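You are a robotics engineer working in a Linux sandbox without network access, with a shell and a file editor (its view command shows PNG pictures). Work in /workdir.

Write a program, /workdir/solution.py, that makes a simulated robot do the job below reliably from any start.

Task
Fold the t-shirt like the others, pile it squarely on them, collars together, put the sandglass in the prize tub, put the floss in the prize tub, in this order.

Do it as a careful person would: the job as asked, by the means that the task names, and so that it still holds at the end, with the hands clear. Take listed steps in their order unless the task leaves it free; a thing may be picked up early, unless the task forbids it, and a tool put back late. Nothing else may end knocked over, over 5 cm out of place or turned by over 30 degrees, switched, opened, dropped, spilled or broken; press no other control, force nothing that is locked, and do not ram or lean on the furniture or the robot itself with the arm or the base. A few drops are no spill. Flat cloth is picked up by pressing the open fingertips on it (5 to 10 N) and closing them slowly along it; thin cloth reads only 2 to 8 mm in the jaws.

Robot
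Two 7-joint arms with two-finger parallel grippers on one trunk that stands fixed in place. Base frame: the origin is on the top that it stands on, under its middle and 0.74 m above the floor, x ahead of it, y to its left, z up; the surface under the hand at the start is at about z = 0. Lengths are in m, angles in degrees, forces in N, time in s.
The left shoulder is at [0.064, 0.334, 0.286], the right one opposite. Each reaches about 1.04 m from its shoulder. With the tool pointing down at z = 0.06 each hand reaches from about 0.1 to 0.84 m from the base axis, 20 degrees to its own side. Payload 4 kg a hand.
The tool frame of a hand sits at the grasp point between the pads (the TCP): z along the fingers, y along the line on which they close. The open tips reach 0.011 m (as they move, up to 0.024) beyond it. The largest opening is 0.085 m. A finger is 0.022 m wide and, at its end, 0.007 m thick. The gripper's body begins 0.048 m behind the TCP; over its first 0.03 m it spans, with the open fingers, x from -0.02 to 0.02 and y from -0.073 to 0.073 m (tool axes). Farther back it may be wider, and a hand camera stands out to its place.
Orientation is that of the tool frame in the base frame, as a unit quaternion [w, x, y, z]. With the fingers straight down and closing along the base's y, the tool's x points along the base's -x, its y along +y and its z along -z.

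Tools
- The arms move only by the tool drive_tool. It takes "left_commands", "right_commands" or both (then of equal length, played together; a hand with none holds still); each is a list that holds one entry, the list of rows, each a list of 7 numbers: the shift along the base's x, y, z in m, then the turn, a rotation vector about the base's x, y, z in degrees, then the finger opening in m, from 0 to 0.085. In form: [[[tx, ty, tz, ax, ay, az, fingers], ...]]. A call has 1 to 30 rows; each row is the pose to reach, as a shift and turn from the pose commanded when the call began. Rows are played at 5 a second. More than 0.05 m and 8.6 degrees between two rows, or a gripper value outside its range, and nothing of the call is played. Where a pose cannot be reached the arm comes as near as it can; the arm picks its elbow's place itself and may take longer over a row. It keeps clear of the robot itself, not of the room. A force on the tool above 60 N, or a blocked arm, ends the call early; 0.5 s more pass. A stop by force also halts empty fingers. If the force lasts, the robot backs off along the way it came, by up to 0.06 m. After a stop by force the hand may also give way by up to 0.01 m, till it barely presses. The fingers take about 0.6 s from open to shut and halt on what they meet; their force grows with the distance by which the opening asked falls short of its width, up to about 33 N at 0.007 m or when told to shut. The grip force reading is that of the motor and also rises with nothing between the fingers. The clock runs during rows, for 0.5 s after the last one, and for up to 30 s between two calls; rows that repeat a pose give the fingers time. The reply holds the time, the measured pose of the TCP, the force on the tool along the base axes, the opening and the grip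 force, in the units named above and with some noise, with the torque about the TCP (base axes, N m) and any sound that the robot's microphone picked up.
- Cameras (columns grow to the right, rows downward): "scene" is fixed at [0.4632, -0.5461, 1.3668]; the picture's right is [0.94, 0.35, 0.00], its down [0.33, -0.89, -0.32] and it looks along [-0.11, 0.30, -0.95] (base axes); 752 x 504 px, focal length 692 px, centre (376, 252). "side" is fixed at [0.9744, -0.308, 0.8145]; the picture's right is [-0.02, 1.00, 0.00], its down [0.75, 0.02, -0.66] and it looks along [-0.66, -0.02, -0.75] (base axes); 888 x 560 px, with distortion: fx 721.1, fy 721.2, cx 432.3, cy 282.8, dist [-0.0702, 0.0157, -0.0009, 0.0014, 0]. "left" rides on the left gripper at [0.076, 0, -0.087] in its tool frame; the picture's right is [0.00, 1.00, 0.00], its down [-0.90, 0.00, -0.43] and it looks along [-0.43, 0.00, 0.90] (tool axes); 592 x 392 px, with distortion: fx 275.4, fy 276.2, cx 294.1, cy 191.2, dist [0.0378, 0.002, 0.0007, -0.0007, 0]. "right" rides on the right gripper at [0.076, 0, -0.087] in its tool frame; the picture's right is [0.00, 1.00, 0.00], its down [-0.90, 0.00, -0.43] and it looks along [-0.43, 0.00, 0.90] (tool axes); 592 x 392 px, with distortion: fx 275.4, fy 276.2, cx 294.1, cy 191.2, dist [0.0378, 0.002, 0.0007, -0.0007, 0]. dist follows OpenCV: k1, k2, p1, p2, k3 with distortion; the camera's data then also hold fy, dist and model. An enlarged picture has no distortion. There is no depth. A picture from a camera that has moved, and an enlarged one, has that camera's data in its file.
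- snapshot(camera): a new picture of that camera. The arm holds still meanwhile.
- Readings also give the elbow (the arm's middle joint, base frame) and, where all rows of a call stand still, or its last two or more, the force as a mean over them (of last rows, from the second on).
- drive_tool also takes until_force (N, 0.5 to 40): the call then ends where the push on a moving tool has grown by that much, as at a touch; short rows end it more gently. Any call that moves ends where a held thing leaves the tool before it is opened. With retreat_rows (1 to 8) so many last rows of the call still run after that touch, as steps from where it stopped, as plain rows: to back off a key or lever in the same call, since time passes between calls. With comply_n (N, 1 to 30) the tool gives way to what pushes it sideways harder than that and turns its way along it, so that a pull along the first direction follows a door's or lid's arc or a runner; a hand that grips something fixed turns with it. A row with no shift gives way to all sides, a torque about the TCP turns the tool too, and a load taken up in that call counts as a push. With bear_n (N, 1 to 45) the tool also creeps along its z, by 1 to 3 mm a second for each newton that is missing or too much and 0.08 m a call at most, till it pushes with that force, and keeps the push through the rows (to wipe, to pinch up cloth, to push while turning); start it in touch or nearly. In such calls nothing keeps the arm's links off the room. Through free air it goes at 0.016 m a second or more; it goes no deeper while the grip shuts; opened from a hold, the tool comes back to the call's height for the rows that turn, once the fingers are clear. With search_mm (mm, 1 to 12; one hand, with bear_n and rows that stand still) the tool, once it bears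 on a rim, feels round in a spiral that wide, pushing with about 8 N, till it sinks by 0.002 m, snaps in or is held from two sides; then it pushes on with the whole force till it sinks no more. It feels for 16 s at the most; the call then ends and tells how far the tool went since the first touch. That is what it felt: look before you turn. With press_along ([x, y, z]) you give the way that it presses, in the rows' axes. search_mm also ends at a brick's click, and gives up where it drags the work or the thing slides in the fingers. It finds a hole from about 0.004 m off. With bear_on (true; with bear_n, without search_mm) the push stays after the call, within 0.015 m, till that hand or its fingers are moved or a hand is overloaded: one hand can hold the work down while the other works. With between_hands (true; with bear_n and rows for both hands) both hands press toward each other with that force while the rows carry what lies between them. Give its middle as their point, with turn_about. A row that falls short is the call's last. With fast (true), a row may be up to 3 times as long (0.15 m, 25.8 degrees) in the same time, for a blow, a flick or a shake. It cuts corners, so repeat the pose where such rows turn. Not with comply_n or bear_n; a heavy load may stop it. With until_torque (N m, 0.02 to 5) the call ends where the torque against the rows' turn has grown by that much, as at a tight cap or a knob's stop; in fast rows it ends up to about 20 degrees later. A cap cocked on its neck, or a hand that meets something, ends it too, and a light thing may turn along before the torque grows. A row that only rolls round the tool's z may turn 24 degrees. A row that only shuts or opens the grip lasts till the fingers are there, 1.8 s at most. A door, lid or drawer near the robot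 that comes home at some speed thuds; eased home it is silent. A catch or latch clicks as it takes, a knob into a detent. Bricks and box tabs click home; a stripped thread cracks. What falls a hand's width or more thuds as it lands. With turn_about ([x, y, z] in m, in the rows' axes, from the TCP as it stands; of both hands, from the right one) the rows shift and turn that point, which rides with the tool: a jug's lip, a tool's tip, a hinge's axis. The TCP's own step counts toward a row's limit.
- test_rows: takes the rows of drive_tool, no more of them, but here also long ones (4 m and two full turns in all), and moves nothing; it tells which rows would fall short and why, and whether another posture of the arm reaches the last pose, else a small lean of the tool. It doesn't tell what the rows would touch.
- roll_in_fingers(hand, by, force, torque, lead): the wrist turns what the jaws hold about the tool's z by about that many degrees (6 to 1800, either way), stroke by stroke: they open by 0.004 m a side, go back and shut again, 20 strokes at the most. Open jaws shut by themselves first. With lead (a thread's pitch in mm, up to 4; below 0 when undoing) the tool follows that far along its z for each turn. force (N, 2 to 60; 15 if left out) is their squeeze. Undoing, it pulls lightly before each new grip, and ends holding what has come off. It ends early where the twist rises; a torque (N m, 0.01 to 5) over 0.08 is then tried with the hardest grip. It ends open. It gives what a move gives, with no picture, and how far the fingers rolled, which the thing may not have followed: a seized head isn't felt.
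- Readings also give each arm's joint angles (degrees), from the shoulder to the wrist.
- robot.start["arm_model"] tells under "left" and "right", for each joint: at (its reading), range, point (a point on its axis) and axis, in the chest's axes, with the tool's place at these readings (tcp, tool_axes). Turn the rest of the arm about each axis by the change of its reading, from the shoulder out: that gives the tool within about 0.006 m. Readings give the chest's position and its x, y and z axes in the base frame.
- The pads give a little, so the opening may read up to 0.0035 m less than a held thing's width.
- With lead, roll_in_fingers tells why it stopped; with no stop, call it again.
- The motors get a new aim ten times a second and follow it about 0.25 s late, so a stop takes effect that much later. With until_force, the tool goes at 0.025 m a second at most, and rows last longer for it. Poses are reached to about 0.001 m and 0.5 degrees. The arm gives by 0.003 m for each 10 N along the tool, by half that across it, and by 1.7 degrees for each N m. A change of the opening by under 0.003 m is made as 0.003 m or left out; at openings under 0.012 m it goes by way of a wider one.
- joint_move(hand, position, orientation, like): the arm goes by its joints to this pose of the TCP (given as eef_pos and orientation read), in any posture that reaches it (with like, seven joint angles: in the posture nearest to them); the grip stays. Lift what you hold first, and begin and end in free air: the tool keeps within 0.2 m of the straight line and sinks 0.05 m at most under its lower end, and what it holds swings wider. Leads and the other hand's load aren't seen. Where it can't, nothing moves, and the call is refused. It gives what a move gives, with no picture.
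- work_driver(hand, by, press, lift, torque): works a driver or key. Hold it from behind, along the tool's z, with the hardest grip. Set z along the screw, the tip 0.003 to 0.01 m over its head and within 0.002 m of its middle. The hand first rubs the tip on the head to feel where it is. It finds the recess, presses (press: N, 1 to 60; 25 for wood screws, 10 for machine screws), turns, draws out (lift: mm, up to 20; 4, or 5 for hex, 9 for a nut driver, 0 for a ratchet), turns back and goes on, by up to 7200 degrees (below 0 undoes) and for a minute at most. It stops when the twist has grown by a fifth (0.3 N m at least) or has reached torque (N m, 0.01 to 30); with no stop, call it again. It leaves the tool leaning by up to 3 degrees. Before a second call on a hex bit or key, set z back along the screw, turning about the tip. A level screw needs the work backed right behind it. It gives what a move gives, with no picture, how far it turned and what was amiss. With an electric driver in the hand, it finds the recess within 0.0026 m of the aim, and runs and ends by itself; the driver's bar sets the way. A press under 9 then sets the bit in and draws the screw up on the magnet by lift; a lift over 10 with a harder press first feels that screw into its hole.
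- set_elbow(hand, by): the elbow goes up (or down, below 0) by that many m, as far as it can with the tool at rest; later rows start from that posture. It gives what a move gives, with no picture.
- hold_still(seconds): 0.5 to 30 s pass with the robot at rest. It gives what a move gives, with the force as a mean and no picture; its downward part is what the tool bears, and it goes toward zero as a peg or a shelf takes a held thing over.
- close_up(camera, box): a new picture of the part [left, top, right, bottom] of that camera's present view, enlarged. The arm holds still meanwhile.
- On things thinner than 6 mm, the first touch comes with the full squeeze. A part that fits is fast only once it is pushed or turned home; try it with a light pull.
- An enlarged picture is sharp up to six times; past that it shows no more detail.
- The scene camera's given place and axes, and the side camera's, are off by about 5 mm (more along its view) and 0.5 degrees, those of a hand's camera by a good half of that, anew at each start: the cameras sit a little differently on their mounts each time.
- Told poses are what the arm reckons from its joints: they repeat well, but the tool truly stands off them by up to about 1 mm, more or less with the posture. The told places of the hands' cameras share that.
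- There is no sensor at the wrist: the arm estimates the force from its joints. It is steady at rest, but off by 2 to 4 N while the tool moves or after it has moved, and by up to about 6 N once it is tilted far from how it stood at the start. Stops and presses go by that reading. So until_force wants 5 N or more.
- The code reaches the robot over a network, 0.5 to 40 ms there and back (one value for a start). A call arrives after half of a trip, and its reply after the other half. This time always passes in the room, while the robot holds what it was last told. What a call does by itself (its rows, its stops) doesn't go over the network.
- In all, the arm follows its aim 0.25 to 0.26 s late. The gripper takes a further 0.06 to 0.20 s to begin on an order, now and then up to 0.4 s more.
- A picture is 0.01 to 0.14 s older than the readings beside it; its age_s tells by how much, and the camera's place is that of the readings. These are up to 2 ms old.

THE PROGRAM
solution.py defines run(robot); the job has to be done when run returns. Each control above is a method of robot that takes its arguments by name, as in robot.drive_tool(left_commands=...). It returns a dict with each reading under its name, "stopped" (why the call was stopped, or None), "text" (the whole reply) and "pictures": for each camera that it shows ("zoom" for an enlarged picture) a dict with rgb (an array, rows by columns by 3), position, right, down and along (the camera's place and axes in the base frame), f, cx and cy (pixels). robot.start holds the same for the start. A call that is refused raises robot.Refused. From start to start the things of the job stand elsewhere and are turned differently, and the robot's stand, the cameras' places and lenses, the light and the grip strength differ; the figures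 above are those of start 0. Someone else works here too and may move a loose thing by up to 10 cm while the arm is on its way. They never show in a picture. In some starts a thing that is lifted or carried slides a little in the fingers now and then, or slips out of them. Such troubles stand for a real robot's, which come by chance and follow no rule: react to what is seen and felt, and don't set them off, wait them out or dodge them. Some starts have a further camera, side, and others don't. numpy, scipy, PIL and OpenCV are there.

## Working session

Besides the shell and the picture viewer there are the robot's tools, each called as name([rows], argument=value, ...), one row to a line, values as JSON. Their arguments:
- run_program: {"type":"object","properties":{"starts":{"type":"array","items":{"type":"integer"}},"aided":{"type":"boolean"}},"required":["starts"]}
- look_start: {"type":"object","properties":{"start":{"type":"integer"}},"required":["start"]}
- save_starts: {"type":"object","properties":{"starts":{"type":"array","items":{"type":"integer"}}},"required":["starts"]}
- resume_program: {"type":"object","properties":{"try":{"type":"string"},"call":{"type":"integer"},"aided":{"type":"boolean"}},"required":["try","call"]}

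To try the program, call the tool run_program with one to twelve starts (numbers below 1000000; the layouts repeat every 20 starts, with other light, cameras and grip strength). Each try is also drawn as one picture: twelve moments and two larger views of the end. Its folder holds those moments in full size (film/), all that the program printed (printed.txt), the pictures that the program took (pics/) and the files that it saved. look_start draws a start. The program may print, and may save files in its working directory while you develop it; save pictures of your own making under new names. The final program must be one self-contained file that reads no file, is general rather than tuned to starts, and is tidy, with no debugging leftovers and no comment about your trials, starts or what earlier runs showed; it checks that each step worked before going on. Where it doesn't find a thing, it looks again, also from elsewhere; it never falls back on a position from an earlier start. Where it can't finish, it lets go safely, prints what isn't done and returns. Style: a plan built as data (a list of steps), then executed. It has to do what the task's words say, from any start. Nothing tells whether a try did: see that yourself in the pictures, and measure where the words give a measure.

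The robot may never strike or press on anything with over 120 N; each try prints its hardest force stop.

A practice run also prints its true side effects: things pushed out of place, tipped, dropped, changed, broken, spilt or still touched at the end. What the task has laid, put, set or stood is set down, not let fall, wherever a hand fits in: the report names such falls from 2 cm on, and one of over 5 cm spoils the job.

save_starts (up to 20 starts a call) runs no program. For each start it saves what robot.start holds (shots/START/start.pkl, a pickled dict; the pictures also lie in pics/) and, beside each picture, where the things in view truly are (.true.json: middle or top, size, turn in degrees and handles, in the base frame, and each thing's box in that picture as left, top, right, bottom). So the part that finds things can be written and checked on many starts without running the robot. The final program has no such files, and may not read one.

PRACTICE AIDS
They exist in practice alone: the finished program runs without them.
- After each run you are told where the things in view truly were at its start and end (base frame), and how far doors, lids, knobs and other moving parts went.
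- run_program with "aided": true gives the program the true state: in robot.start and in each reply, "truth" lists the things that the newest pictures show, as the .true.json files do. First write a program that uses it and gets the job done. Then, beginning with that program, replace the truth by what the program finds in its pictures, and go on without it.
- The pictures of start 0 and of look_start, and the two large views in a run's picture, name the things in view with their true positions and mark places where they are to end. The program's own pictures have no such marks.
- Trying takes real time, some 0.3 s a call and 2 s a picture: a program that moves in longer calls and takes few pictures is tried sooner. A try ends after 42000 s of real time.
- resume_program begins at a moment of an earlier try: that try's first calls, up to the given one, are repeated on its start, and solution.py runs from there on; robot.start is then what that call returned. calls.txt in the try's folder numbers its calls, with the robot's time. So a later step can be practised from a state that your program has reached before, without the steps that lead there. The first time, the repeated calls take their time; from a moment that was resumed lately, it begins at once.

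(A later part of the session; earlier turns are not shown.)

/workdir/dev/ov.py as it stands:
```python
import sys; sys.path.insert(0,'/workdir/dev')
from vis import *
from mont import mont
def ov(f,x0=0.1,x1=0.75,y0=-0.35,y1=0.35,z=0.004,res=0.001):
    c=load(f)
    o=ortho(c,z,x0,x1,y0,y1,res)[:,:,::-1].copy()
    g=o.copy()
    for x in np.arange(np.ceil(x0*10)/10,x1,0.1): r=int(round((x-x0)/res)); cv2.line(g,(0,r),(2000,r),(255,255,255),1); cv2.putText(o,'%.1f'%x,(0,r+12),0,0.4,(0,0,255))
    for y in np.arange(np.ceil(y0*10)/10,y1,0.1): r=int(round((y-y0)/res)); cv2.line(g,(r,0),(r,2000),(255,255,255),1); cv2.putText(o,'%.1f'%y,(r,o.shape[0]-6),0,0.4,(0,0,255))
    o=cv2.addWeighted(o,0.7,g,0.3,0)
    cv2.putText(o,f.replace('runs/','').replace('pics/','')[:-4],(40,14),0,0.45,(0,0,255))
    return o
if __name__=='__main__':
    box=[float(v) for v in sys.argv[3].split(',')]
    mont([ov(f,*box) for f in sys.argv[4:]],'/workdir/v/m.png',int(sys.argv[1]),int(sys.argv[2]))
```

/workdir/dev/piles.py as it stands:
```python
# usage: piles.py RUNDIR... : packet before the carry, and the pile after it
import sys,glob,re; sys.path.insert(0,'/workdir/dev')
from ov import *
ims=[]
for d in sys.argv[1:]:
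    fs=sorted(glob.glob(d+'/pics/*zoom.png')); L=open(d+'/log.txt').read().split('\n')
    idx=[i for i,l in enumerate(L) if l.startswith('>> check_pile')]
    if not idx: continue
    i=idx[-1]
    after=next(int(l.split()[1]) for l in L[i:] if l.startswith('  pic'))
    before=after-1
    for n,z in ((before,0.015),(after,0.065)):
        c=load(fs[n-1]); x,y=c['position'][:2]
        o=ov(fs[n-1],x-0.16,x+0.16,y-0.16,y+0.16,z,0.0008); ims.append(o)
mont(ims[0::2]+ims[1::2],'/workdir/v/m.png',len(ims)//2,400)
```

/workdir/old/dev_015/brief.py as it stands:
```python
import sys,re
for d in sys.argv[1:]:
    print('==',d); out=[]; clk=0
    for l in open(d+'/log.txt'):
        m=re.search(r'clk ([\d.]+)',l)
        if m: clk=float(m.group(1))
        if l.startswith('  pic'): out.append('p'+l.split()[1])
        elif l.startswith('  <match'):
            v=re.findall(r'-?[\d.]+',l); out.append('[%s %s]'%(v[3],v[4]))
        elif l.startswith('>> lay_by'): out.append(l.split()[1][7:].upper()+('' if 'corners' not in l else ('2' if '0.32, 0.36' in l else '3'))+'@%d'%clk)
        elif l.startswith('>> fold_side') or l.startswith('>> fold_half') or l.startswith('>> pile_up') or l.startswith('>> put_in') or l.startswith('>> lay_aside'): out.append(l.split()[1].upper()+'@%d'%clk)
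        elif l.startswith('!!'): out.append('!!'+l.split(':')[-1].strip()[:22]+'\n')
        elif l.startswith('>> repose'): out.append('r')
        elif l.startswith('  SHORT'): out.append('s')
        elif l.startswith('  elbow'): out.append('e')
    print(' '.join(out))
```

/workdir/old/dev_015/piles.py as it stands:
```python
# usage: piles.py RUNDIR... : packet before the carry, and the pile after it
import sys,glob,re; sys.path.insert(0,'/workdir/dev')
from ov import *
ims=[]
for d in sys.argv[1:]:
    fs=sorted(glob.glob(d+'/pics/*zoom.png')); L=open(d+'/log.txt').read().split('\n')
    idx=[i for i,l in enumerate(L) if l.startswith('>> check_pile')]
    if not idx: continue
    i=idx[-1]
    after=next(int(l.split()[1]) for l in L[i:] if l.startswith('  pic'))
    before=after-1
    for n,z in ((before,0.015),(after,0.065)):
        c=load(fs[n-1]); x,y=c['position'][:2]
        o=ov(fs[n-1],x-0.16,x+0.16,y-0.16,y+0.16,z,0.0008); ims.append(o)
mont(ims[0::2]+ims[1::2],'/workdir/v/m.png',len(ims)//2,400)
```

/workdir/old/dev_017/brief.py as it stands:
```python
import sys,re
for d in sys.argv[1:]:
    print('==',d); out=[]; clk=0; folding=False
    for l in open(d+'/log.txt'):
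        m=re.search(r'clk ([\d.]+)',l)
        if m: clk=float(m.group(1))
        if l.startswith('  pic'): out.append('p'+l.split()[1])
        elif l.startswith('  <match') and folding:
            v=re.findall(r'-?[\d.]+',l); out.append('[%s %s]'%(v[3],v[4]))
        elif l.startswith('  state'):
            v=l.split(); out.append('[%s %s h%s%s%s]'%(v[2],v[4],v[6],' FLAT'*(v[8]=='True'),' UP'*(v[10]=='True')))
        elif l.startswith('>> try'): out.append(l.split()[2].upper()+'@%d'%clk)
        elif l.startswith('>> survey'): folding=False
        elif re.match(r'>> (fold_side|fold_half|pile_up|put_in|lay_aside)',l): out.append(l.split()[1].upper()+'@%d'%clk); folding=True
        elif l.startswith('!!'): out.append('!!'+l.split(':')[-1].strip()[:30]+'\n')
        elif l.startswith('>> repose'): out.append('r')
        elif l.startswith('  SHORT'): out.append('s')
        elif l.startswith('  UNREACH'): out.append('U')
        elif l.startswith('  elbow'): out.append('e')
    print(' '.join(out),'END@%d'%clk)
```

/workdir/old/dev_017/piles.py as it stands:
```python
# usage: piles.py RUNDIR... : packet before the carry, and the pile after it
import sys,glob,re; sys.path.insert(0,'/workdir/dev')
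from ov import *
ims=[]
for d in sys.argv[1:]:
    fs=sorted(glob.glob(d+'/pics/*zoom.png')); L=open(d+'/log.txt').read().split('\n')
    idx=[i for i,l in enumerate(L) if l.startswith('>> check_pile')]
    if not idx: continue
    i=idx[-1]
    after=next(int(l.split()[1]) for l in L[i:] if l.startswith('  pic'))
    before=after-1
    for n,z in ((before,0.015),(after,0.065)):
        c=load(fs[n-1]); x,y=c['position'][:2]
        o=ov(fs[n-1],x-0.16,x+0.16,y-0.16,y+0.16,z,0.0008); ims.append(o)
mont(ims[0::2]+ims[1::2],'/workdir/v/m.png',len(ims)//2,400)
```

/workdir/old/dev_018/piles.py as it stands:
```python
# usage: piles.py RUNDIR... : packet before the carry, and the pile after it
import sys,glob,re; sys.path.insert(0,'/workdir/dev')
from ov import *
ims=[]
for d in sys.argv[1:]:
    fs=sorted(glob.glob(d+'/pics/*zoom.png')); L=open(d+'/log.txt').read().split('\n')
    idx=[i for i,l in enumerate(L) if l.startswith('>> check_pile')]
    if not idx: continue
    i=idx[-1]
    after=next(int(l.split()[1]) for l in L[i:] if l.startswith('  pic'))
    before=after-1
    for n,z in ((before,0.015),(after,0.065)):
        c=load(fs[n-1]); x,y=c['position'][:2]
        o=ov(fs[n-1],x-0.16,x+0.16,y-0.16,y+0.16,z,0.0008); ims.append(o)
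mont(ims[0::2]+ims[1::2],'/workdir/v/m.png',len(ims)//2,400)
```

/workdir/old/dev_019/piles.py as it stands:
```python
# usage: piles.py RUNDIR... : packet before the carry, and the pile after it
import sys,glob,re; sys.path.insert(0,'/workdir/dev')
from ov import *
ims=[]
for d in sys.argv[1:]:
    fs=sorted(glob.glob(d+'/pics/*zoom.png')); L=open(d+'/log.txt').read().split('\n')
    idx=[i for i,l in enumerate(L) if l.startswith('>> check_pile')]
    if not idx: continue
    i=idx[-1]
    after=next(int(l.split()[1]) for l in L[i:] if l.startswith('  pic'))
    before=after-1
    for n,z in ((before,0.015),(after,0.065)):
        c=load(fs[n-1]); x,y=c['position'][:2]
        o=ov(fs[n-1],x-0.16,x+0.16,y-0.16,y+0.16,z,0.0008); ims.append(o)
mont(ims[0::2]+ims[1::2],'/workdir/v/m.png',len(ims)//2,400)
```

run_program(starts=[120,121,122,123,124,125,126,127,128,129,131,137])

```text
start 120: the program ran to its end; ended at 248 s after 164 calls; force stops 0; side effects: none; picture: runs/020_start120/film.png
truly, at the start (base frame, m): orange t-shirt middle [0.423, -0.061, 0.032], its own corners (two of the hem, then the upper outer ends) [[0.344, -0.065, 0.001], [0.416, -0.057, 0.001], [0.472, -0.159, 0.001], [0.368, 0.016, 0.001]], the middle of its top edge [0.507, -0.083, 0.005], 20% lying open; sandglass middle [0.536, -0.327, 0.041], turned -43.0 degrees; prize tub top [0.384, -0.394, 0.006], turned 111.0 degrees; floss middle [0.582, -0.369, 0.027], turned -43.0 degrees; prize tub middle [0.384, -0.394, 0.019], turned 111.0 degrees; white gift tray middle [0.561, -0.35, 0.006], turned -43.0 degrees
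truly, at the end (base frame, m): orange t-shirt middle [0.456, 0.375, 0.065], its own corners (two of the hem, then the upper outer ends) [[0.384, 0.31, 0.068], [0.375, 0.345, 0.062], [0.43, 0.4, 0.06], [0.417, 0.402, 0.066]], the middle of its top edge [0.358, 0.321, 0.064], 26% lying open; sandglass middle [0.36, -0.377, 0.041], turned -69.0 degrees; prize tub top [0.384, -0.394, 0.006], turned 111.0 degrees; floss middle [0.398, -0.411, 0.027], turned -69.0 degrees; folded orange t-shirt middle [0.439, 0.37, 0.041], turned 121.0 degrees; folded orange t-shirt middle [0.444, 0.372, 0.02], turned 119.0 degrees; white pile board middle [0.451, 0.372, 0.005], turned 120.0 degrees; prize tub middle [0.384, -0.394, 0.019], turned 111.0 degrees; white gift tray middle [0.561, -0.35, 0.006], turned -43.0 degrees
truly, parts that move: locker six door turns from 0 (shut) to 88 (open) degrees: 0 at the start, 0 to 0 on the way, 0 at the end

start 121: the program ran to its end; ended at 235 s after 162 calls; force stops 0; side effects: none; picture: runs/020_start121/film.png
truly, at the start (base frame, m): orange t-shirt middle [0.467, 0.021, 0.032], its own corners (two of the hem, then the upper outer ends) [[0.546, 0.025, 0.001], [0.474, 0.017, 0.001], [0.418, 0.119, 0.001], [0.522, -0.056, 0.001]], the middle of its top edge [0.383, 0.043, 0.005], 21% lying open; sandglass middle [0.606, -0.323, 0.041], turned -90.0 degrees; prize tub top [0.454, -0.288, 0.006], turned 106.0 degrees; floss middle [0.605, -0.385, 0.027], turned -90.0 degrees; prize tub middle [0.454, -0.288, 0.019], turned 106.0 degrees; white gift tray middle [0.605, -0.357, 0.006], turned -90.0 degrees
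truly, at the end (base frame, m): orange t-shirt middle [0.556, 0.476, 0.068], its own corners (two of the hem, then the upper outer ends) [[0.448, 0.44, 0.055], [0.457, 0.509, 0.055], [0.54, 0.523, 0.062], [0.576, 0.479, 0.07]], the middle of its top edge [0.446, 0.479, 0.058], 25% lying open; sandglass middle [0.43, -0.262, 0.041], turned 107.0 degrees; prize tub top [0.454, -0.288, 0.006], turned 106.0 degrees; floss middle [0.467, -0.304, 0.027], turned -74.0 degrees; folded orange t-shirt middle [0.53, 0.476, 0.041], turned 92.0 degrees; prize tub middle [0.454, -0.288, 0.019], turned 106.0 degrees; folded orange t-shirt middle [0.531, 0.472, 0.02], turned 89.0 degrees; white pile board middle [0.536, 0.472, 0.005], turned 90.0 degrees; white gift tray middle [0.605, -0.357, 0.006], turned -90.0 degrees

start 122: the program ran to its end; ended at 252 s after 171 calls; force stops 0; side effects: none; picture: runs/020_start122/film.png
truly, at the start (base frame, m): orange t-shirt middle [0.467, -0.079, 0.032], its own corners (two of the hem, then the upper outer ends) [[0.546, -0.075, 0.001], [0.474, -0.083, 0.001], [0.418, 0.019, 0.001], [0.522, -0.156, 0.001]], the middle of its top edge [0.383, -0.057, 0.005], 21% lying open; sandglass middle [0.577, -0.342, 0.041], turned 43.0 degrees; prize tub top [0.447, -0.36, 0.006], turned 78.0 degrees; floss middle [0.622, -0.3, 0.027], turned 43.0 degrees; prize tub middle [0.447, -0.36, 0.019], turned 78.0 degrees; white gift tray middle [0.602, -0.319, 0.006], turned 43.0 degrees
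truly, at the end (base frame, m): orange t-shirt middle [0.538, 0.351, 0.066], its own corners (two of the hem, then the upper outer ends) [[0.452, 0.315, 0.061], [0.43, 0.348, 0.064], [0.545, 0.387, 0.059], [0.564, 0.363, 0.069]], the middle of its top edge [0.437, 0.337, 0.063], 27% lying open; sandglass middle [0.424, -0.382, 0.041], turned 79.0 degrees; prize tub top [0.447, -0.36, 0.006], turned 78.0 degrees; floss middle [0.46, -0.342, 0.027], turned 79.0 degrees; folded orange t-shirt middle [0.515, 0.341, 0.041], turned 103.0 degrees; prize tub middle [0.447, -0.36, 0.019], turned 78.0 degrees; folded orange t-shirt middle [0.516, 0.332, 0.02], turned 100.0 degrees; white pile board middle [0.527, 0.338, 0.005], turned 101.0 degrees; white gift tray middle [0.602, -0.319, 0.006], turned 43.0 degrees

start 123: the program ran to its end; ended at 334 s after 216 calls; force stops 0; side effects: none; picture: runs/020_start123/film.png
truly, at the start (base frame, m): orange t-shirt middle [0.42, -0.107, 0.035], its own corners (two of the hem, then the upper outer ends) [[0.427, -0.063, 0.001], [0.447, -0.113, 0.002], [0.429, -0.223, 0.001], [0.362, -0.067, 0.001]], the middle of its top edge [0.419, -0.137, 0.056], 19% lying open; sandglass middle [0.579, -0.453, 0.041], turned -84.0 degrees; prize tub top [0.45, -0.384, 0.006], turned -93.0 degrees; floss middle [0.585, -0.515, 0.027], turned -84.0 degrees; prize tub middle [0.45, -0.384, 0.019], turned -93.0 degrees; white gift tray middle [0.582, -0.487, 0.006], turned -84.0 degrees
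truly, at the end (base frame, m): orange t-shirt middle [0.448, 0.321, 0.065], its own corners (two of the hem, then the upper outer ends) [[0.372, 0.25, 0.069], [0.349, 0.298, 0.063], [0.451, 0.328, 0.057], [0.424, 0.351, 0.072]], the middle of its top edge [0.355, 0.267, 0.066], 26% lying open; sandglass middle [0.429, -0.41, 0.041], turned -92.0 degrees; prize tub top [0.45, -0.384, 0.006], turned -93.0 degrees; floss middle [0.455, -0.365, 0.027], turned -92.0 degrees; folded orange t-shirt middle [0.441, 0.319, 0.041], turned 121.0 degrees; folded orange t-shirt middle [0.446, 0.32, 0.02], turned 119.0 degrees; prize tub middle [0.45, -0.384, 0.019], turned -93.0 degrees; white pile board middle [0.453, 0.321, 0.005], turned 120.0 degrees; white gift tray middle [0.582, -0.487, 0.006], turned -84.0 degrees; locker six door middle [0.194, 0.678, 0.367], turned to 0.0 degrees (shut 0.0, open 88.0)
truly, parts that move: locker six door turns from 0 (shut) to 88 (open) degrees: 0 at the start, 0 to 0 on the way, 0 at the end

start 124: the program ran to its end; ended at 250 s after 169 calls; force stops 0; side effects: none; picture: runs/020_start124/film.png
truly, at the start (base frame, m): orange t-shirt middle [0.423, -0.111, 0.032], its own corners (two of the hem, then the upper outer ends) [[0.344, -0.115, 0.001], [0.416, -0.107, 0.001], [0.472, -0.209, 0.001], [0.368, -0.034, 0.001]], the middle of its top edge [0.507, -0.133, 0.005], 20% lying open; sandglass middle [0.582, -0.39, 0.041], turned -132.0 degrees; prize tub top [0.38, -0.437, 0.006], turned 104.0 degrees; floss middle [0.541, -0.436, 0.027], turned -132.0 degrees; prize tub middle [0.38, -0.437, 0.019], turned 104.0 degrees; white gift tray middle [0.559, -0.415, 0.006], turned -132.0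 degrees
truly, at the end (base frame, m): orange t-shirt middle [0.437, 0.325, 0.064], its own corners (two of the hem, then the upper outer ends) [[0.331, 0.315, 0.068], [0.343, 0.375, 0.066], [0.444, 0.351, 0.066], [0.436, 0.305, 0.073]], the middle of its top edge [0.333, 0.35, 0.058], 26% lying open; sandglass middle [0.36, -0.418, 0.041], turned 102.0 degrees; prize tub top [0.38, -0.437, 0.006], turned 104.0 degrees; floss middle [0.396, -0.456, 0.027], turned 104.0 degrees; folded orange t-shirt middle [0.428, 0.328, 0.041], turned 81.0 degrees; folded orange t-shirt middle [0.43, 0.33, 0.02], turned 79.0 degrees; white pile board middle [0.436, 0.323, 0.005], turned 79.0 degrees; prize tub middle [0.38, -0.437, 0.019], turned 104.0 degrees; white gift tray middle [0.559, -0.415, 0.006], turned -132.0 degrees

start 125: the program ran to its end; ended at 266 s after 174 calls; force stops 0; side effects: none; picture: runs/020_start125/film.png
truly, at the start (base frame, m): orange t-shirt middle [0.37, -0.033, 0.035], its own corners (two of the hem, then the upper outer ends) [[0.363, -0.077, 0.001], [0.343, -0.027, 0.002], [0.361, 0.083, 0.001], [0.428, -0.073, 0.001]], the middle of its top edge [0.371, -0.003, 0.056], 18% lying open; sandglass middle [0.515, -0.373, 0.041], turned 57.0 degrees; prize tub top [0.368, -0.311, 0.006], turned 89.0 degrees; floss middle [0.548, -0.321, 0.027], turned 57.0 degrees; prize tub middle [0.368, -0.311, 0.019], turned 89.0 degrees; white gift tray middle [0.533, -0.345, 0.006], turned 57.0 degrees
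truly, at the end (base frame, m): orange t-shirt middle [0.49, 0.417, 0.069], its own corners (two of the hem, then the upper outer ends) [[0.391, 0.393, 0.063], [0.416, 0.442, 0.055], [0.488, 0.442, 0.06], [0.496, 0.412, 0.079]], the middle of its top edge [0.378, 0.412, 0.059], 25% lying open; sandglass middle [0.353, -0.334, 0.041], turned -92.0 degrees; prize tub top [0.368, -0.311, 0.006], turned 89.0 degrees; floss middle [0.378, -0.295, 0.027], turned 89.0 degrees; folded orange t-shirt middle [0.472, 0.419, 0.041], turned 88.0 degrees; folded orange t-shirt middle [0.474, 0.418, 0.02], turned 86.0 degrees; white pile board middle [0.481, 0.416, 0.005], turned 87.0 degrees; white gift tray middle [0.533, -0.345, 0.006], turned 57.0 degrees; prize tub middle [0.368, -0.311, 0.019], turned 89.0 degrees

start 126: the program ran to its end; ended at 305 s after 207 calls; force stops 0; side effects: ps floss was dropped, not set down; floss was let fall 5 cm into its place; picture: runs/020_start126/film.png
truly, at the start (base frame, m): orange t-shirt middle [0.467, -0.029, 0.032], its own corners (two of the hem, then the upper outer ends) [[0.546, -0.025, 0.001], [0.474, -0.033, 0.001], [0.418, 0.069, 0.001], [0.522, -0.106, 0.001]], the middle of its top edge [0.383, -0.007, 0.005], 21% lying open; sandglass middle [0.62, -0.336, 0.041], turned -88.0 degrees; prize tub top [0.421, -0.337, 0.006], turned 87.0 degrees; floss middle [0.622, -0.398, 0.027], turned -88.0 degrees; prize tub middle [0.421, -0.337, 0.019], turned 87.0 degrees; white gift tray middle [0.621, -0.37, 0.006], turned -88.0 degrees
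truly, at the end (base frame, m): orange t-shirt middle [0.498, 0.366, 0.066], its own corners (two of the hem, then the upper outer ends) [[0.394, 0.382, 0.065], [0.419, 0.426, 0.063], [0.495, 0.406, 0.061], [0.485, 0.346, 0.067]], the middle of its top edge [0.403, 0.408, 0.06], 24% lying open; sandglass middle [0.392, -0.365, 0.041], turned -83.0 degrees; prize tub top [0.421, -0.337, 0.006], turned 87.0 degrees; floss middle [0.416, -0.32, 0.015], turned -177.0 degrees; folded orange t-shirt middle [0.494, 0.372, 0.041], turned 66.0 degrees; folded orange t-shirt middle [0.496, 0.363, 0.02], turned 63.0 degrees; prize tub middle [0.421, -0.337, 0.019], turned 87.0 degrees; white pile board middle [0.499, 0.366, 0.005], turned 64.0 degrees; white gift tray middle [0.621, -0.37, 0.006], turned -88.0 degrees

start 127: the program ran to its end; ended at 259 s after 174 calls; force stops 0; side effects: none; picture: runs/020_start127/film.png
truly, at the start (base frame, m): orange t-shirt middle [0.42, -0.033, 0.035], its own corners (two of the hem, then the upper outer ends) [[0.413, -0.077, 0.001], [0.393, -0.027, 0.002], [0.411, 0.083, 0.001], [0.478, -0.073, 0.001]], the middle of its top edge [0.421, -0.003, 0.056], 18% lying open; sandglass middle [0.539, -0.237, 0.041], turned -90.0 degrees; prize tub top [0.397, -0.289, 0.006], turned 73.0 degrees; floss middle [0.538, -0.299, 0.027], turned -90.0 degrees; prize tub middle [0.397, -0.289, 0.019], turned 73.0 degrees; white gift tray middle [0.539, -0.271, 0.006], turned -90.0 degrees
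truly, at the end (base frame, m): orange t-shirt middle [0.516, 0.399, 0.068], its own corners (two of the hem, then the upper outer ends) [[0.448, 0.394, 0.055], [0.437, 0.445, 0.055], [0.482, 0.36, 0.065], [0.517, 0.375, 0.074]], the middle of its top edge [0.408, 0.419, 0.053], 25% lying open; sandglass middle [0.375, -0.309, 0.041], turned -106.0 degrees; prize tub top [0.397, -0.289, 0.006], turned 73.0 degrees; floss middle [0.411, -0.272, 0.027], turned -107.0 degrees; folded orange t-shirt middle [0.502, 0.402, 0.041], turned 80.0 degrees; folded orange t-shirt middle [0.504, 0.403, 0.02], turned 78.0 degrees; white pile board middle [0.511, 0.396, 0.005], turned 79.0 degrees; prize tub middle [0.397, -0.289, 0.019], turned 73.0 degrees; white gift tray middle [0.539, -0.271, 0.006], turned -90.0 degrees
truly, parts that move: locker six door turns from 0 (shut) to 88 (open) degrees: 0 at the start, 0 to 0 on the way, 0 at the end

start 128: the program ran to its end; ended at 443 s after 252 calls; force stops 0; side effects: none; picture: runs/020_start128/film.png
truly, at the start (base frame, m): orange t-shirt middle [0.473, -0.011, 0.032], its own corners (two of the hem, then the upper outer ends) [[0.394, -0.015, 0.001], [0.466, -0.007, 0.001], [0.522, -0.109, 0.001], [0.418, 0.066, 0.001]], the middle of its top edge [0.557, -0.033, 0.005], 20% lying open; sandglass middle [0.595, -0.368, 0.041], turned 50.0 degrees; prize tub top [0.437, -0.35, 0.006], turned 99.0 degrees; floss middle [0.635, -0.321, 0.027], turned 50.0 degrees; prize tub middle [0.437, -0.35, 0.019], turned 99.0 degrees; white gift tray middle [0.617, -0.342, 0.006], turned 50.0 degrees
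truly, at the end (base frame, m): orange t-shirt middle [0.431, -0.009, 0.006], its own corners (two of the hem, then the upper outer ends) [[0.213, -0.164, 0.018], [0.213, 0.137, 0.016], [0.529, 0.123, 0.005], [0.459, -0.165, 0.006]], the middle of its top edge [0.637, -0.019, 0.004], 87% lying open; sandglass middle [0.595, -0.368, 0.041], turned 50.0 degrees; prize tub top [0.437, -0.35, 0.006], turned 99.0 degrees; floss middle [0.635, -0.321, 0.027], turned 50.0 degrees; folded orange t-shirt middle [0.505, 0.397, 0.041], turned 85.0 degrees; folded orange t-shirt middle [0.507, 0.398, 0.02], turned 82.0 degrees; prize tub middle [0.437, -0.35, 0.019], turned 99.0 degrees; white pile board middle [0.508, 0.394, 0.005], turned 84.0 degrees; white gift tray middle [0.617, -0.342, 0.006], turned 50.0 degrees
spread the t-shirt face down: time cap
Not done: spread the t-shirt face down; fold in its right side; fold in its left side; tuck in what sticks out; fold it in half; lay it on the pile; put the sandglass in the prize tub; put the floss in the prize tub

start 129: the program ran to its end; ended at 267 s after 198 calls; force stops 0; side effects: none; picture: runs/020_start129/film.png
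truly, at the start (base frame, m): orange t-shirt middle [0.423, -0.111, 0.032], its own corners (two of the hem, then the upper outer ends) [[0.344, -0.115, 0.001], [0.416, -0.107, 0.001], [0.472, -0.209, 0.001], [0.368, -0.034, 0.001]], the middle of its top edge [0.507, -0.133, 0.005], 20% lying open; sandglass middle [0.527, -0.405, 0.041], turned -38.0 degrees; prize tub top [0.396, -0.437, 0.006], turned 99.0 degrees; floss middle [0.576, -0.443, 0.027], turned -38.0 degrees; prize tub middle [0.396, -0.437, 0.019], turned 99.0 degrees; white gift tray middle [0.554, -0.426, 0.006], turned -38.0 degrees; folded orange t-shirt middle [0.49, 0.302, 0.041], turned 82.0 degrees; folded orange t-shirt middle [0.492, 0.304, 0.02], turned 79.0 degrees; white pile board middle [0.492, 0.298, 0.005], turned 80.0 degrees
truly, at the end (base frame, m): orange t-shirt middle [0.512, 0.302, 0.065], its own corners (two of the hem, then the upper outer ends) [[0.417, 0.292, 0.067], [0.405, 0.333, 0.07], [0.498, 0.315, 0.059], [0.508, 0.308, 0.076]], the middle of its top edge [0.415, 0.314, 0.065], 26% lying open; sandglass middle [0.381, -0.414, 0.041], turned -68.0 degrees; prize tub top [0.399, -0.437, 0.006], turned 100.0 degrees; floss middle [0.412, -0.454, 0.015], turned -169.0 degrees; folded orange t-shirt middle [0.481, 0.303, 0.041], turned 82.0 degrees; folded orange t-shirt middle [0.482, 0.306, 0.02], turned 80.0 degrees; prize tub middle [0.399, -0.437, 0.019], turned 100.0 degrees; white pile board middle [0.492, 0.298, 0.005], turned 80.0 degrees; white gift tray middle [0.554, -0.426, 0.006], turned -38.0 degrees
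put the floss in the prize tub: the floss slipped from the fingers

start 131: the program ran to its end; ended at 288 s after 187 calls; force stops 0; side effects: none; picture: runs/020_start131/film.png
truly, at the start (base frame, m): orange t-shirt middle [0.47, 0.043, 0.035], its own corners (two of the hem, then the upper outer ends) [[0.477, 0.087, 0.001], [0.497, 0.037, 0.002], [0.479, -0.073, 0.001], [0.412, 0.083, 0.001]], the middle of its top edge [0.469, 0.013, 0.056], 19% lying open; sandglass middle [0.605, -0.257, 0.041], turned -84.0 degrees; prize tub top [0.463, -0.288, 0.006], turned 92.0 degrees; floss middle [0.612, -0.319, 0.027], turned -84.0 degrees; prize tub middle [0.463, -0.288, 0.019], turned 92.0 degrees; white gift tray middle [0.609, -0.291, 0.006], turned -84.0 degrees
truly, at the end (base frame, m): orange t-shirt middle [0.5, 0.413, 0.064], its own corners (two of the hem, then the upper outer ends) [[0.393, 0.416, 0.062], [0.407, 0.474, 0.067], [0.51, 0.442, 0.06], [0.496, 0.38, 0.06]], the middle of its top edge [0.398, 0.432, 0.067], 26% lying open; sandglass middle [0.445, -0.262, 0.041], turned -88.0 degrees; prize tub top [0.463, -0.288, 0.006], turned 92.0 degrees; floss middle [0.472, -0.308, 0.027], turned 91.0 degrees; folded orange t-shirt middle [0.485, 0.422, 0.041], turned 77.0 degrees; folded orange t-shirt middle [0.487, 0.42, 0.02], turned 74.0 degrees; white pile board middle [0.493, 0.416, 0.005], turned 75.0 degrees; prize tub middle [0.463, -0.288, 0.019], turned 92.0 degrees; white gift tray middle [0.609, -0.291, 0.006], turned -84.0 degrees

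start 137: the program ran to its end; ended at 428 s after 255 calls; force stops 0; side effects: none; picture: runs/020_start137/film.png
truly, at the start (base frame, m): orange t-shirt middle [0.47, 0.067, 0.035], its own corners (two of the hem, then the upper outer ends) [[0.463, 0.023, 0.001], [0.443, 0.073, 0.002], [0.461, 0.183, 0.001], [0.528, 0.027, 0.001]], the middle of its top edge [0.471, 0.097, 0.056], 18% lying open; sandglass middle [0.609, -0.221, 0.041], turned 104.0 degrees; prize tub top [0.435, -0.248, 0.006], turned 74.0 degrees; floss middle [0.594, -0.161, 0.027], turned 104.0 degrees; prize tub middle [0.435, -0.248, 0.019], turned 74.0 degrees; white gift tray middle [0.601, -0.188, 0.006], turned 104.0 degrees
truly, at the end (base frame, m): orange t-shirt middle [0.347, 0.1, 0.005], its own corners (two of the hem, then the upper outer ends) [[0.546, -0.09, 0.003], [0.235, -0.152, 0.006], [0.16, 0.166, 0.001], [0.535, 0.225, 0.001]], the middle of its top edge [0.309, 0.292, 0.002], 94% lying open; sandglass middle [0.609, -0.186, 0.02], turned 163.0 degrees; prize tub top [0.435, -0.248, 0.006], turned 74.0 degrees; floss middle [0.587, -0.15, 0.027], turned 80.0 degrees; folded orange t-shirt middle [0.489, 0.513, 0.041], turned 108.0 degrees; prize tub middle [0.435, -0.248, 0.019], turned 74.0 degrees; folded orange t-shirt middle [0.49, 0.506, 0.02], turned 105.0 degrees; white pile board middle [0.498, 0.512, 0.005], turned 105.0 degrees; white gift tray middle [0.6, -0.19, 0.006], turned 103.0 degrees
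lay it on the pile: the folded shirt does not lie square
spread the t-shirt face down: the shirt had to be taken off the pile
spread the t-shirt face down: time cap
Not done: spread the t-shirt face down; fold in its right side; fold in its left side; tuck in what sticks out; fold it in half; lay it on the pile; put the sandglass in the prize tub; put the floss in the prize tub
```

```bash
cd /workdir && python3 dev/brief.py runs/020_start* | cut -c1-1500
```

```text
== runs/020_start120
t p1 p2 p3 e s p4 [0.257 0.000 h0.204] TIP@16 p5 [0.508 0.000 h0.196 UP] ENDS@32 e p6 [0.696 0.001 h0.007] HEM@53 p7 p8 [0.992 0.000 h0.009 FLAT UP] HEM@75 e p9 FOLD_SIDE@106 p10 [1.0 0.0] e e FOLD_SIDE@125 p11 [0.996 0.0] TUCK_IN@139 p12 [0.996 0.0] FOLD_HALF@141 p13 [0.996 0.0] e PILE_UP@158 e p14 p15 [0.999 0.002] {a -0.110 0.124 b -0.091 0.092 edges -0.089 0.088 tooth 0.0000 0.000 0.000} e e t e p16 {a -0.114 0.107 b -0.101 0.092 edges -0.091 0.088 tooth 0.0058 0.028 -0.003} PUT_IN_TUB@198 p17 p18 p19 p20 s p21 PUT_IN_TUB@221 p22 p23 e p24 p25 s p26 END@247
== runs/020_start121
t p1 p2 p3 e s p4 [0.257 0.000 h0.209] TIP@14 e p5 [0.445 0.000 h0.250 UP] ENDS@33 e p6 [0.676 0.002 h0.109] HEM@52 e p7 [0.994 0.000 h0.016 FLAT] HEM@78 e p8 FOLD_SIDE@102 p9 [0.997 0.0] FOLD_SIDE@115 p10 [0.997 0.0] TUCK_IN@128 p11 [0.996 0.0] FOLD_HALF@131 p12 [0.996 0.0] e PILE_UP@147 e e p13 p14 [0.988 0.0] {a -0.109 0.116 b -0.094 0.093 edges -0.089 0.090 tooth 0.0000 0.000 0.000} p15 {a -0.108 0.117 b -0.098 0.090 edges -0.091 0.089 tooth 0.0057 0.055 -0.001} PUT_IN_TUB@181 p16 p17 p18 e p19 p20 s p21 PUT_IN_TUB@210 p22 p23 e p24 p25 s p26 END@234
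== runs/020_start122
p1 p2 p3 s p4 [0.255 0.000 h0.208] TIP@13 p5 [0.508 0.003 h0.195] ENDS@30 p6 [0.606 0.000 h0.222] SLEEVES@48 p7 [0.776 0.000 h0.004] HEM@67 e e p8 [1.000 0.000 h0.006 FLAT UP] HEM@91 p9 FOLD_SIDE@114 p10 [0.999 0.0] e FOLD_SIDE@133 p11 [1.0 0.0] TUCK_IN@147 p12 [1.0 0.001] FOLD_HALF@149 p13 [0.999 0.0] e e PILE_UP@170 e p14 p15 [0.988 0.0] {a -0.107 0.115 b -0.096 0.096 edges -0.091 0.091 tooth 0.0000 0.000 0.000} e p16 {a -0.116 0.108 b -0.094 0.108 edges -0.090 0.105 tooth 0.0057 0.047 0.019} PUT_IN_TUB@203 p17 p18 p19 e p20 p21 s p22 PUT_IN_TUB@229 p23 p24 p25 p26 s p27 END@252
== runs/020_start123
p1 p2 p3 e s p4 [0.226 0.000 h0.217] TIP@16 e U U e p5 [0.421 0.000 h0.225] ENDS@42 p6 [0.439 0.000 h0.231] TRAILING@59 p7 [0.752 0.000 h0.010] HEM@77 e p8 [1.000 0.000 h0.011 FLAT UP] HEM@98 p9 [0.983 0.000 h0.011] SLEEVES@124 e p10 [0.834 0.000 h0.003] HEM@144 e e p11 [0.995 0.000 h0.008 FLAT] HEM@168 s p12 FOLD_SIDE@189 p13 [1.0 0.0] FOLD_SIDE@205 p14 [0.999 0.0] TUCK_IN@218 p15 [1.0 0.0] FOLD_HALF@220 p16 [0.999 0.0] e PILE_UP@238 e p17 p18 [0.998 0.0] {a -0.109 0.121 b -0.088 0.088 edges -0.087 0.087 tooth 0.0000 0.000 0.000} e t e p19 {a -0.126 0.101 b -0.094 0.090 edges -0.090 0.088 tooth 0.0057 0.020 -0.001} PUT_IN_TUB@277 p20 p21 p22 e p23 p24 s p25 PUT_IN_TUB@305 p26 e p27 p28 e p29 p30 s p31 END@334
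== runs/020_start124
p1 p2 p3 e s p4 [0.260 0.000 h0.207] TIP@16 e p5 [0.419 0.003 h0.139] ENDS@33 p6 [0.742 0.000 h0.006] HEM@53 U U e p7 [1.000 0.000 h0.005 FLAT] HEM@80 s p8 FOLD_SIDE@100 p9 [1.0 0.0] FOLD_SIDE@116 p10 [1.0 0.0] TUCK_IN@129 p11 [1.0 0.0] FOLD_HALF@131 p12 [1.0 0.0] PILE_UP@149 e p13 p14 [0.999 0.0] {a -0.109 0.121 b -0.092 0.091 edges -0.091 0.090 tooth 0.0000 0.000 0.000} e e e p15 {a -0.116 0.102 b -0.094 0.092 edges -0.091 0.091 tooth 0.0058 0.028 -0.002} PUT_IN_TUB@186 e p16 p17 p18 e p19 p20 s e p21 PUT_IN_TUB@219 p22 p23 p24 p25 s e p26 END@249
== runs/020_start125
p1 p2 p3 s p4 [0.231 0.000 h0.164] TIP@14 p5 [0.491 0.000 h0.183] TIP@30 p6 [0.401 0.001 h0.238] ENDS@50 e p7 [0.772 0.002 h0.013] HEM@72 e p8 [0.992 0.000 h0.013 FLAT] HEM@93 e p9 FOLD_SIDE@118 p10 [0.999 0.0] FOLD_SIDE@134 p11 [0.992 0.0] e TUCK_IN@149 p12 [0.995 0.0] FOLD_HALF@152 p13 [0.996 0.0] PILE_UP@169 e p14 p15 [0.996 0.0] {a -0.109 0.121 b -0.096 0.096 edges -0.093 0.093 tooth 0.0000 0.000 0.000} e e p16 {a -0.112 0.102 b -0.097 0.092 edges -0.091 0.091 tooth 0.0060 0.038 -0.000} PUT_IN_TUB@204 p17 p18 p19 e p20 p21 s p22 PUT_IN_TUB@235 p23 p24 e p25 p26 s e p27 END@266
== runs/020_start126
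p1 p2 p3 s p4 [0.256 0.000 h0.207] TIP@13 p5 [0.508 0.000 h0.157] ENDS@30 p6 [0.571 0.000 h0.224] SLEEVES@49 p7 [0.616 0.001 h0.217] SLEEVES@66 p8 [0.637 0.003 h0.210] TIP@84 p9 [0.453 0.000 h0.228] ENDS@104 p10 [0.811 0.000 h0.004] HEM@124 e e p11 [0.999 0.000 h0.005 FLAT] HEM@146 U s p12 FOLD_SIDE@167 p13 [1.0 0.0] FOLD_SIDE@181 p14 [1.0 0.0] TUCK_IN@194 p15 [1.0 0.0] FOLD_HALF@196 p16 [0.999 0.0] e PILE_UP@214 e e p17 p18 [0.993 0.0] {a -0.108 0.120 b -0.089 0.087 edges -0.084 0.086 tooth 0.0000 0.000 0.000} e p19 {a -0.112 0.102 b -0.096 0.086 edges -0.088 0.085 tooth 0.0058 0.032 -0.004} PUT_IN_TUB@250 p20 e p21 p22 e p23 p24 s p25 PUT_IN_TUB@277 p26 e p27 p28 e p29 p30 s s p31 END@304
== runs/020_start127
p1 p2 p3 s p4 [0.230 0.000 h0.203] TIP@13 p5 [0.470 0.000 h0.135] TIP@29 p6 [0.477 0.000 h0.223] ENDS@48 e p7 [0.787 0.000 h0.019] HEM@69 e p8 p9 [0.978 0.000 h0.010] HEM@94 e s e p10 FOLD_SIDE@117 p11 [1.0 0.0] e FOLD_SIDE@134 p12 [0.993 0.0] TUCK_IN@148 p13 [0.997 0.0] FOLD_HALF@151 p14 [0.998 0.0] e s PILE_UP@169 e p15 p16 [0.998 0.001] {a -0.109 0.124 b -0.095 0.094 edges -0.091 0.090 tooth 0.0000 0.000 0.000} p17 {a -0.116 0.101 b -0.090 0.096 edges -0.088 0.092 tooth 0.0059 0.033 -0.003} PUT_IN_TUB@200 p18 p19 e p20 p21 s p22 PUT_IN_TUB@229 p23 p24 e p25 p26 s e p27 END@258
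== runs/020_start128
t r p1 p2 p3 s p4 [0.256 0.000 h0.204] TIP@18 p5 [0.402 0.000 h0.232] TIP@37 U U U U p6 [0.387 0.001 h0.220] ENDS@65 p7 [0.560 0.000 h0.236] SLEEVES@82 e p8 [0.498 0.000 h0.195] TIP@102 p9 [0.395 0.000 h0.247] TIP@124 p10 [0.464 0.000 h0.213] ENDS@141 e p11 [0.605 0.000 h0.232] SLEEVES@161 p12 [0.811 0.000 h0.008] HEM@179 e e U U e e e p13 [1.000 0.000 h0.005 FLAT UP] HEM@215 e e p14 [0.954 0.000 h0.013] SLEEVES@240 e p15 [0.809 0.000 h0.025 UP] HEM@261 e p16 [0.968 0.000 h0.022] SLEEVES@286 e p17 [0.741 0.001 h0.018] HEM@306 e e p18 p19 [0.973 0.000 h0.022] HEM@334 p20 [0.995 0.000 h0.017] SLEEVES@356 e p21 [0.806 0.000 h0.006] HEM@374 e e U U e e e p22 [1.000 0.000 h0.007 FLAT UP] HEM@413 e !!time cap
 !!spread the t-shirt face down; 
 END@442
== runs/020_start129
p1 p2 p3 s p4 [0.257 0.000 h0.207] TIP@13 p5 [0.322 0.000 h0.258] ENDS@30 p6 [0.778 0.000 h0.012] HEM@47 p7 [0.985 0.000 h0.011 FLAT UP] HEM@68 e p8 FOLD_SIDE@92 p9 [0.991 0.0] e FOLD_SIDE@112 p10 [0.997 0.0] TUCK_IN@125 p11 [0.985 0.0] p12 [0.988 0.0] FOLD_HALF@141 p13 [0.986 0.0] PILE_UP@154 p14 p15 [0.986 0.0] {a -0.106 0.117 b -0.095 0.092 edges -0.089 0.090 tooth 0.0000 0.000 0.000} e p16 {a -0.118 0.120 b -0.093 0.104 edges -0.089 0.089 tooth 0.0052 0.048 0.014} PUT_IN_TUB@184 e p17 p18 p19 p20 p21 s e p22 PUT_IN_TUB@214 p23 p24 p25 e p26 s !!the floss slipped from the fin
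 PUT_IN_TUB@234 p27 p28 p29 p30 e p31 p32 s e p33 END@266
== runs/020_start131
r p1 p2 p3 s p4 [0.231 0.000 h0.211] TIP@21 p5 [0.413 0.000 h0.172] TIP@41 p6 [0.582 0.001 h0.112] ENDS@63 e p7 [0.631 0.000 h0.216] SLEEVES@83 p8 [0.839 0.000 h0.015] HEM@102 e p9 p10 [0.993 0.000 h0.010 FLAT] HEM@125 s p11 FOLD_SIDE@145 p12 [1.0 0.0] FOLD_SIDE@160 p13 [1.0 0.0] TUCK_IN@173 p14 [1.0 0.0] FOLD_HALF@175 p15 [1.0 0.0] e PILE_UP@193 e e p16 p17 [0.996 0.0] {a -0.108 0.117 b -0.091 0.091 edges -0.089 0.089 tooth 0.0000 0.000 0.000} e e p18 {a -0.112 0.110 b -0.097 0.092 edges -0.093 0.089 tooth 0.0057 0.044 -0.012} PUT_IN_TUB@232 p19 p20 e p21 p22 s p23 PUT_IN_TUB@257 p24 e p25 e p26 p27 s p28 END@287
== runs/020_start137
p1 p2 p3 e s p4 [0.234 0.000 h0.182] TIP@14 p5 [0.464 0.003 h0.215] ENDS@31 p6 [0.642 0.000 h0.209] SLEEVES@48 p7 [0.833 0.000 h0.010] HEM@65 p8 [0.978 0.000 h0.005 UP] HEM@85 e e p9 [0.980 0.000 h0.006] SLEEVES@113 e p10 [0.684 0.011 h0.036] SLEEVES@135 p11 [0.732 0.000 h0.071] HEM@156 p12 [1.000 0.000 h0.006 FLAT UP] HEM@176 e s p13 FOLD_SIDE@199 p14 [1.0 0.0] FOLD_SIDE@213 p15 [1.0 0.0] TUCK_IN@227 p16 [1.0 0.003] FOLD_HALF@230 p17 [1.0 0.001] PILE_UP@245 e e p18 e p19 [0.992 0.017] {a -0.106 0.114 b -0.111 0.092 edges -0.105 0.091 tooth 0.0000 0.000 0.000} e p20 {a -0.112 0.109 b -0.117 0.090 edges -0.114 0.089 tooth 0.0000 0.000 0.000} !!the folded shirt does not lie 
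 e p21 p22 TAKE_OFF_PILE@290 LAY_ASIDE@299 U U !!the shirt had to be taken off 
 e p23 p24 p25 [0.328 0.000 h0.191] TIP@314 p26 [0.430 0.001 h0.235] ENDS@334 p27 [0.541 0.000 h0.094 UP] TRAILING@350 p28 [0.722 0.000 h0.084] SLEEVES@369 p29 [0.605 0.000 h0.225] SLEEVES@388 p30 [0.809 0.000 h0.006] HEM@407 !!time cap
 !!spread the t-shirt face down; 
 END@427
```

```bash
cd /workdir && python3 dev/piles.py runs/020_start12[0-5]; cp v/m.png v/m1.png;  python3 dev/piles.py runs/020_start12[679] runs/020_start13*; cp v/m.png v/m2.png
```

```text
(no output)
```

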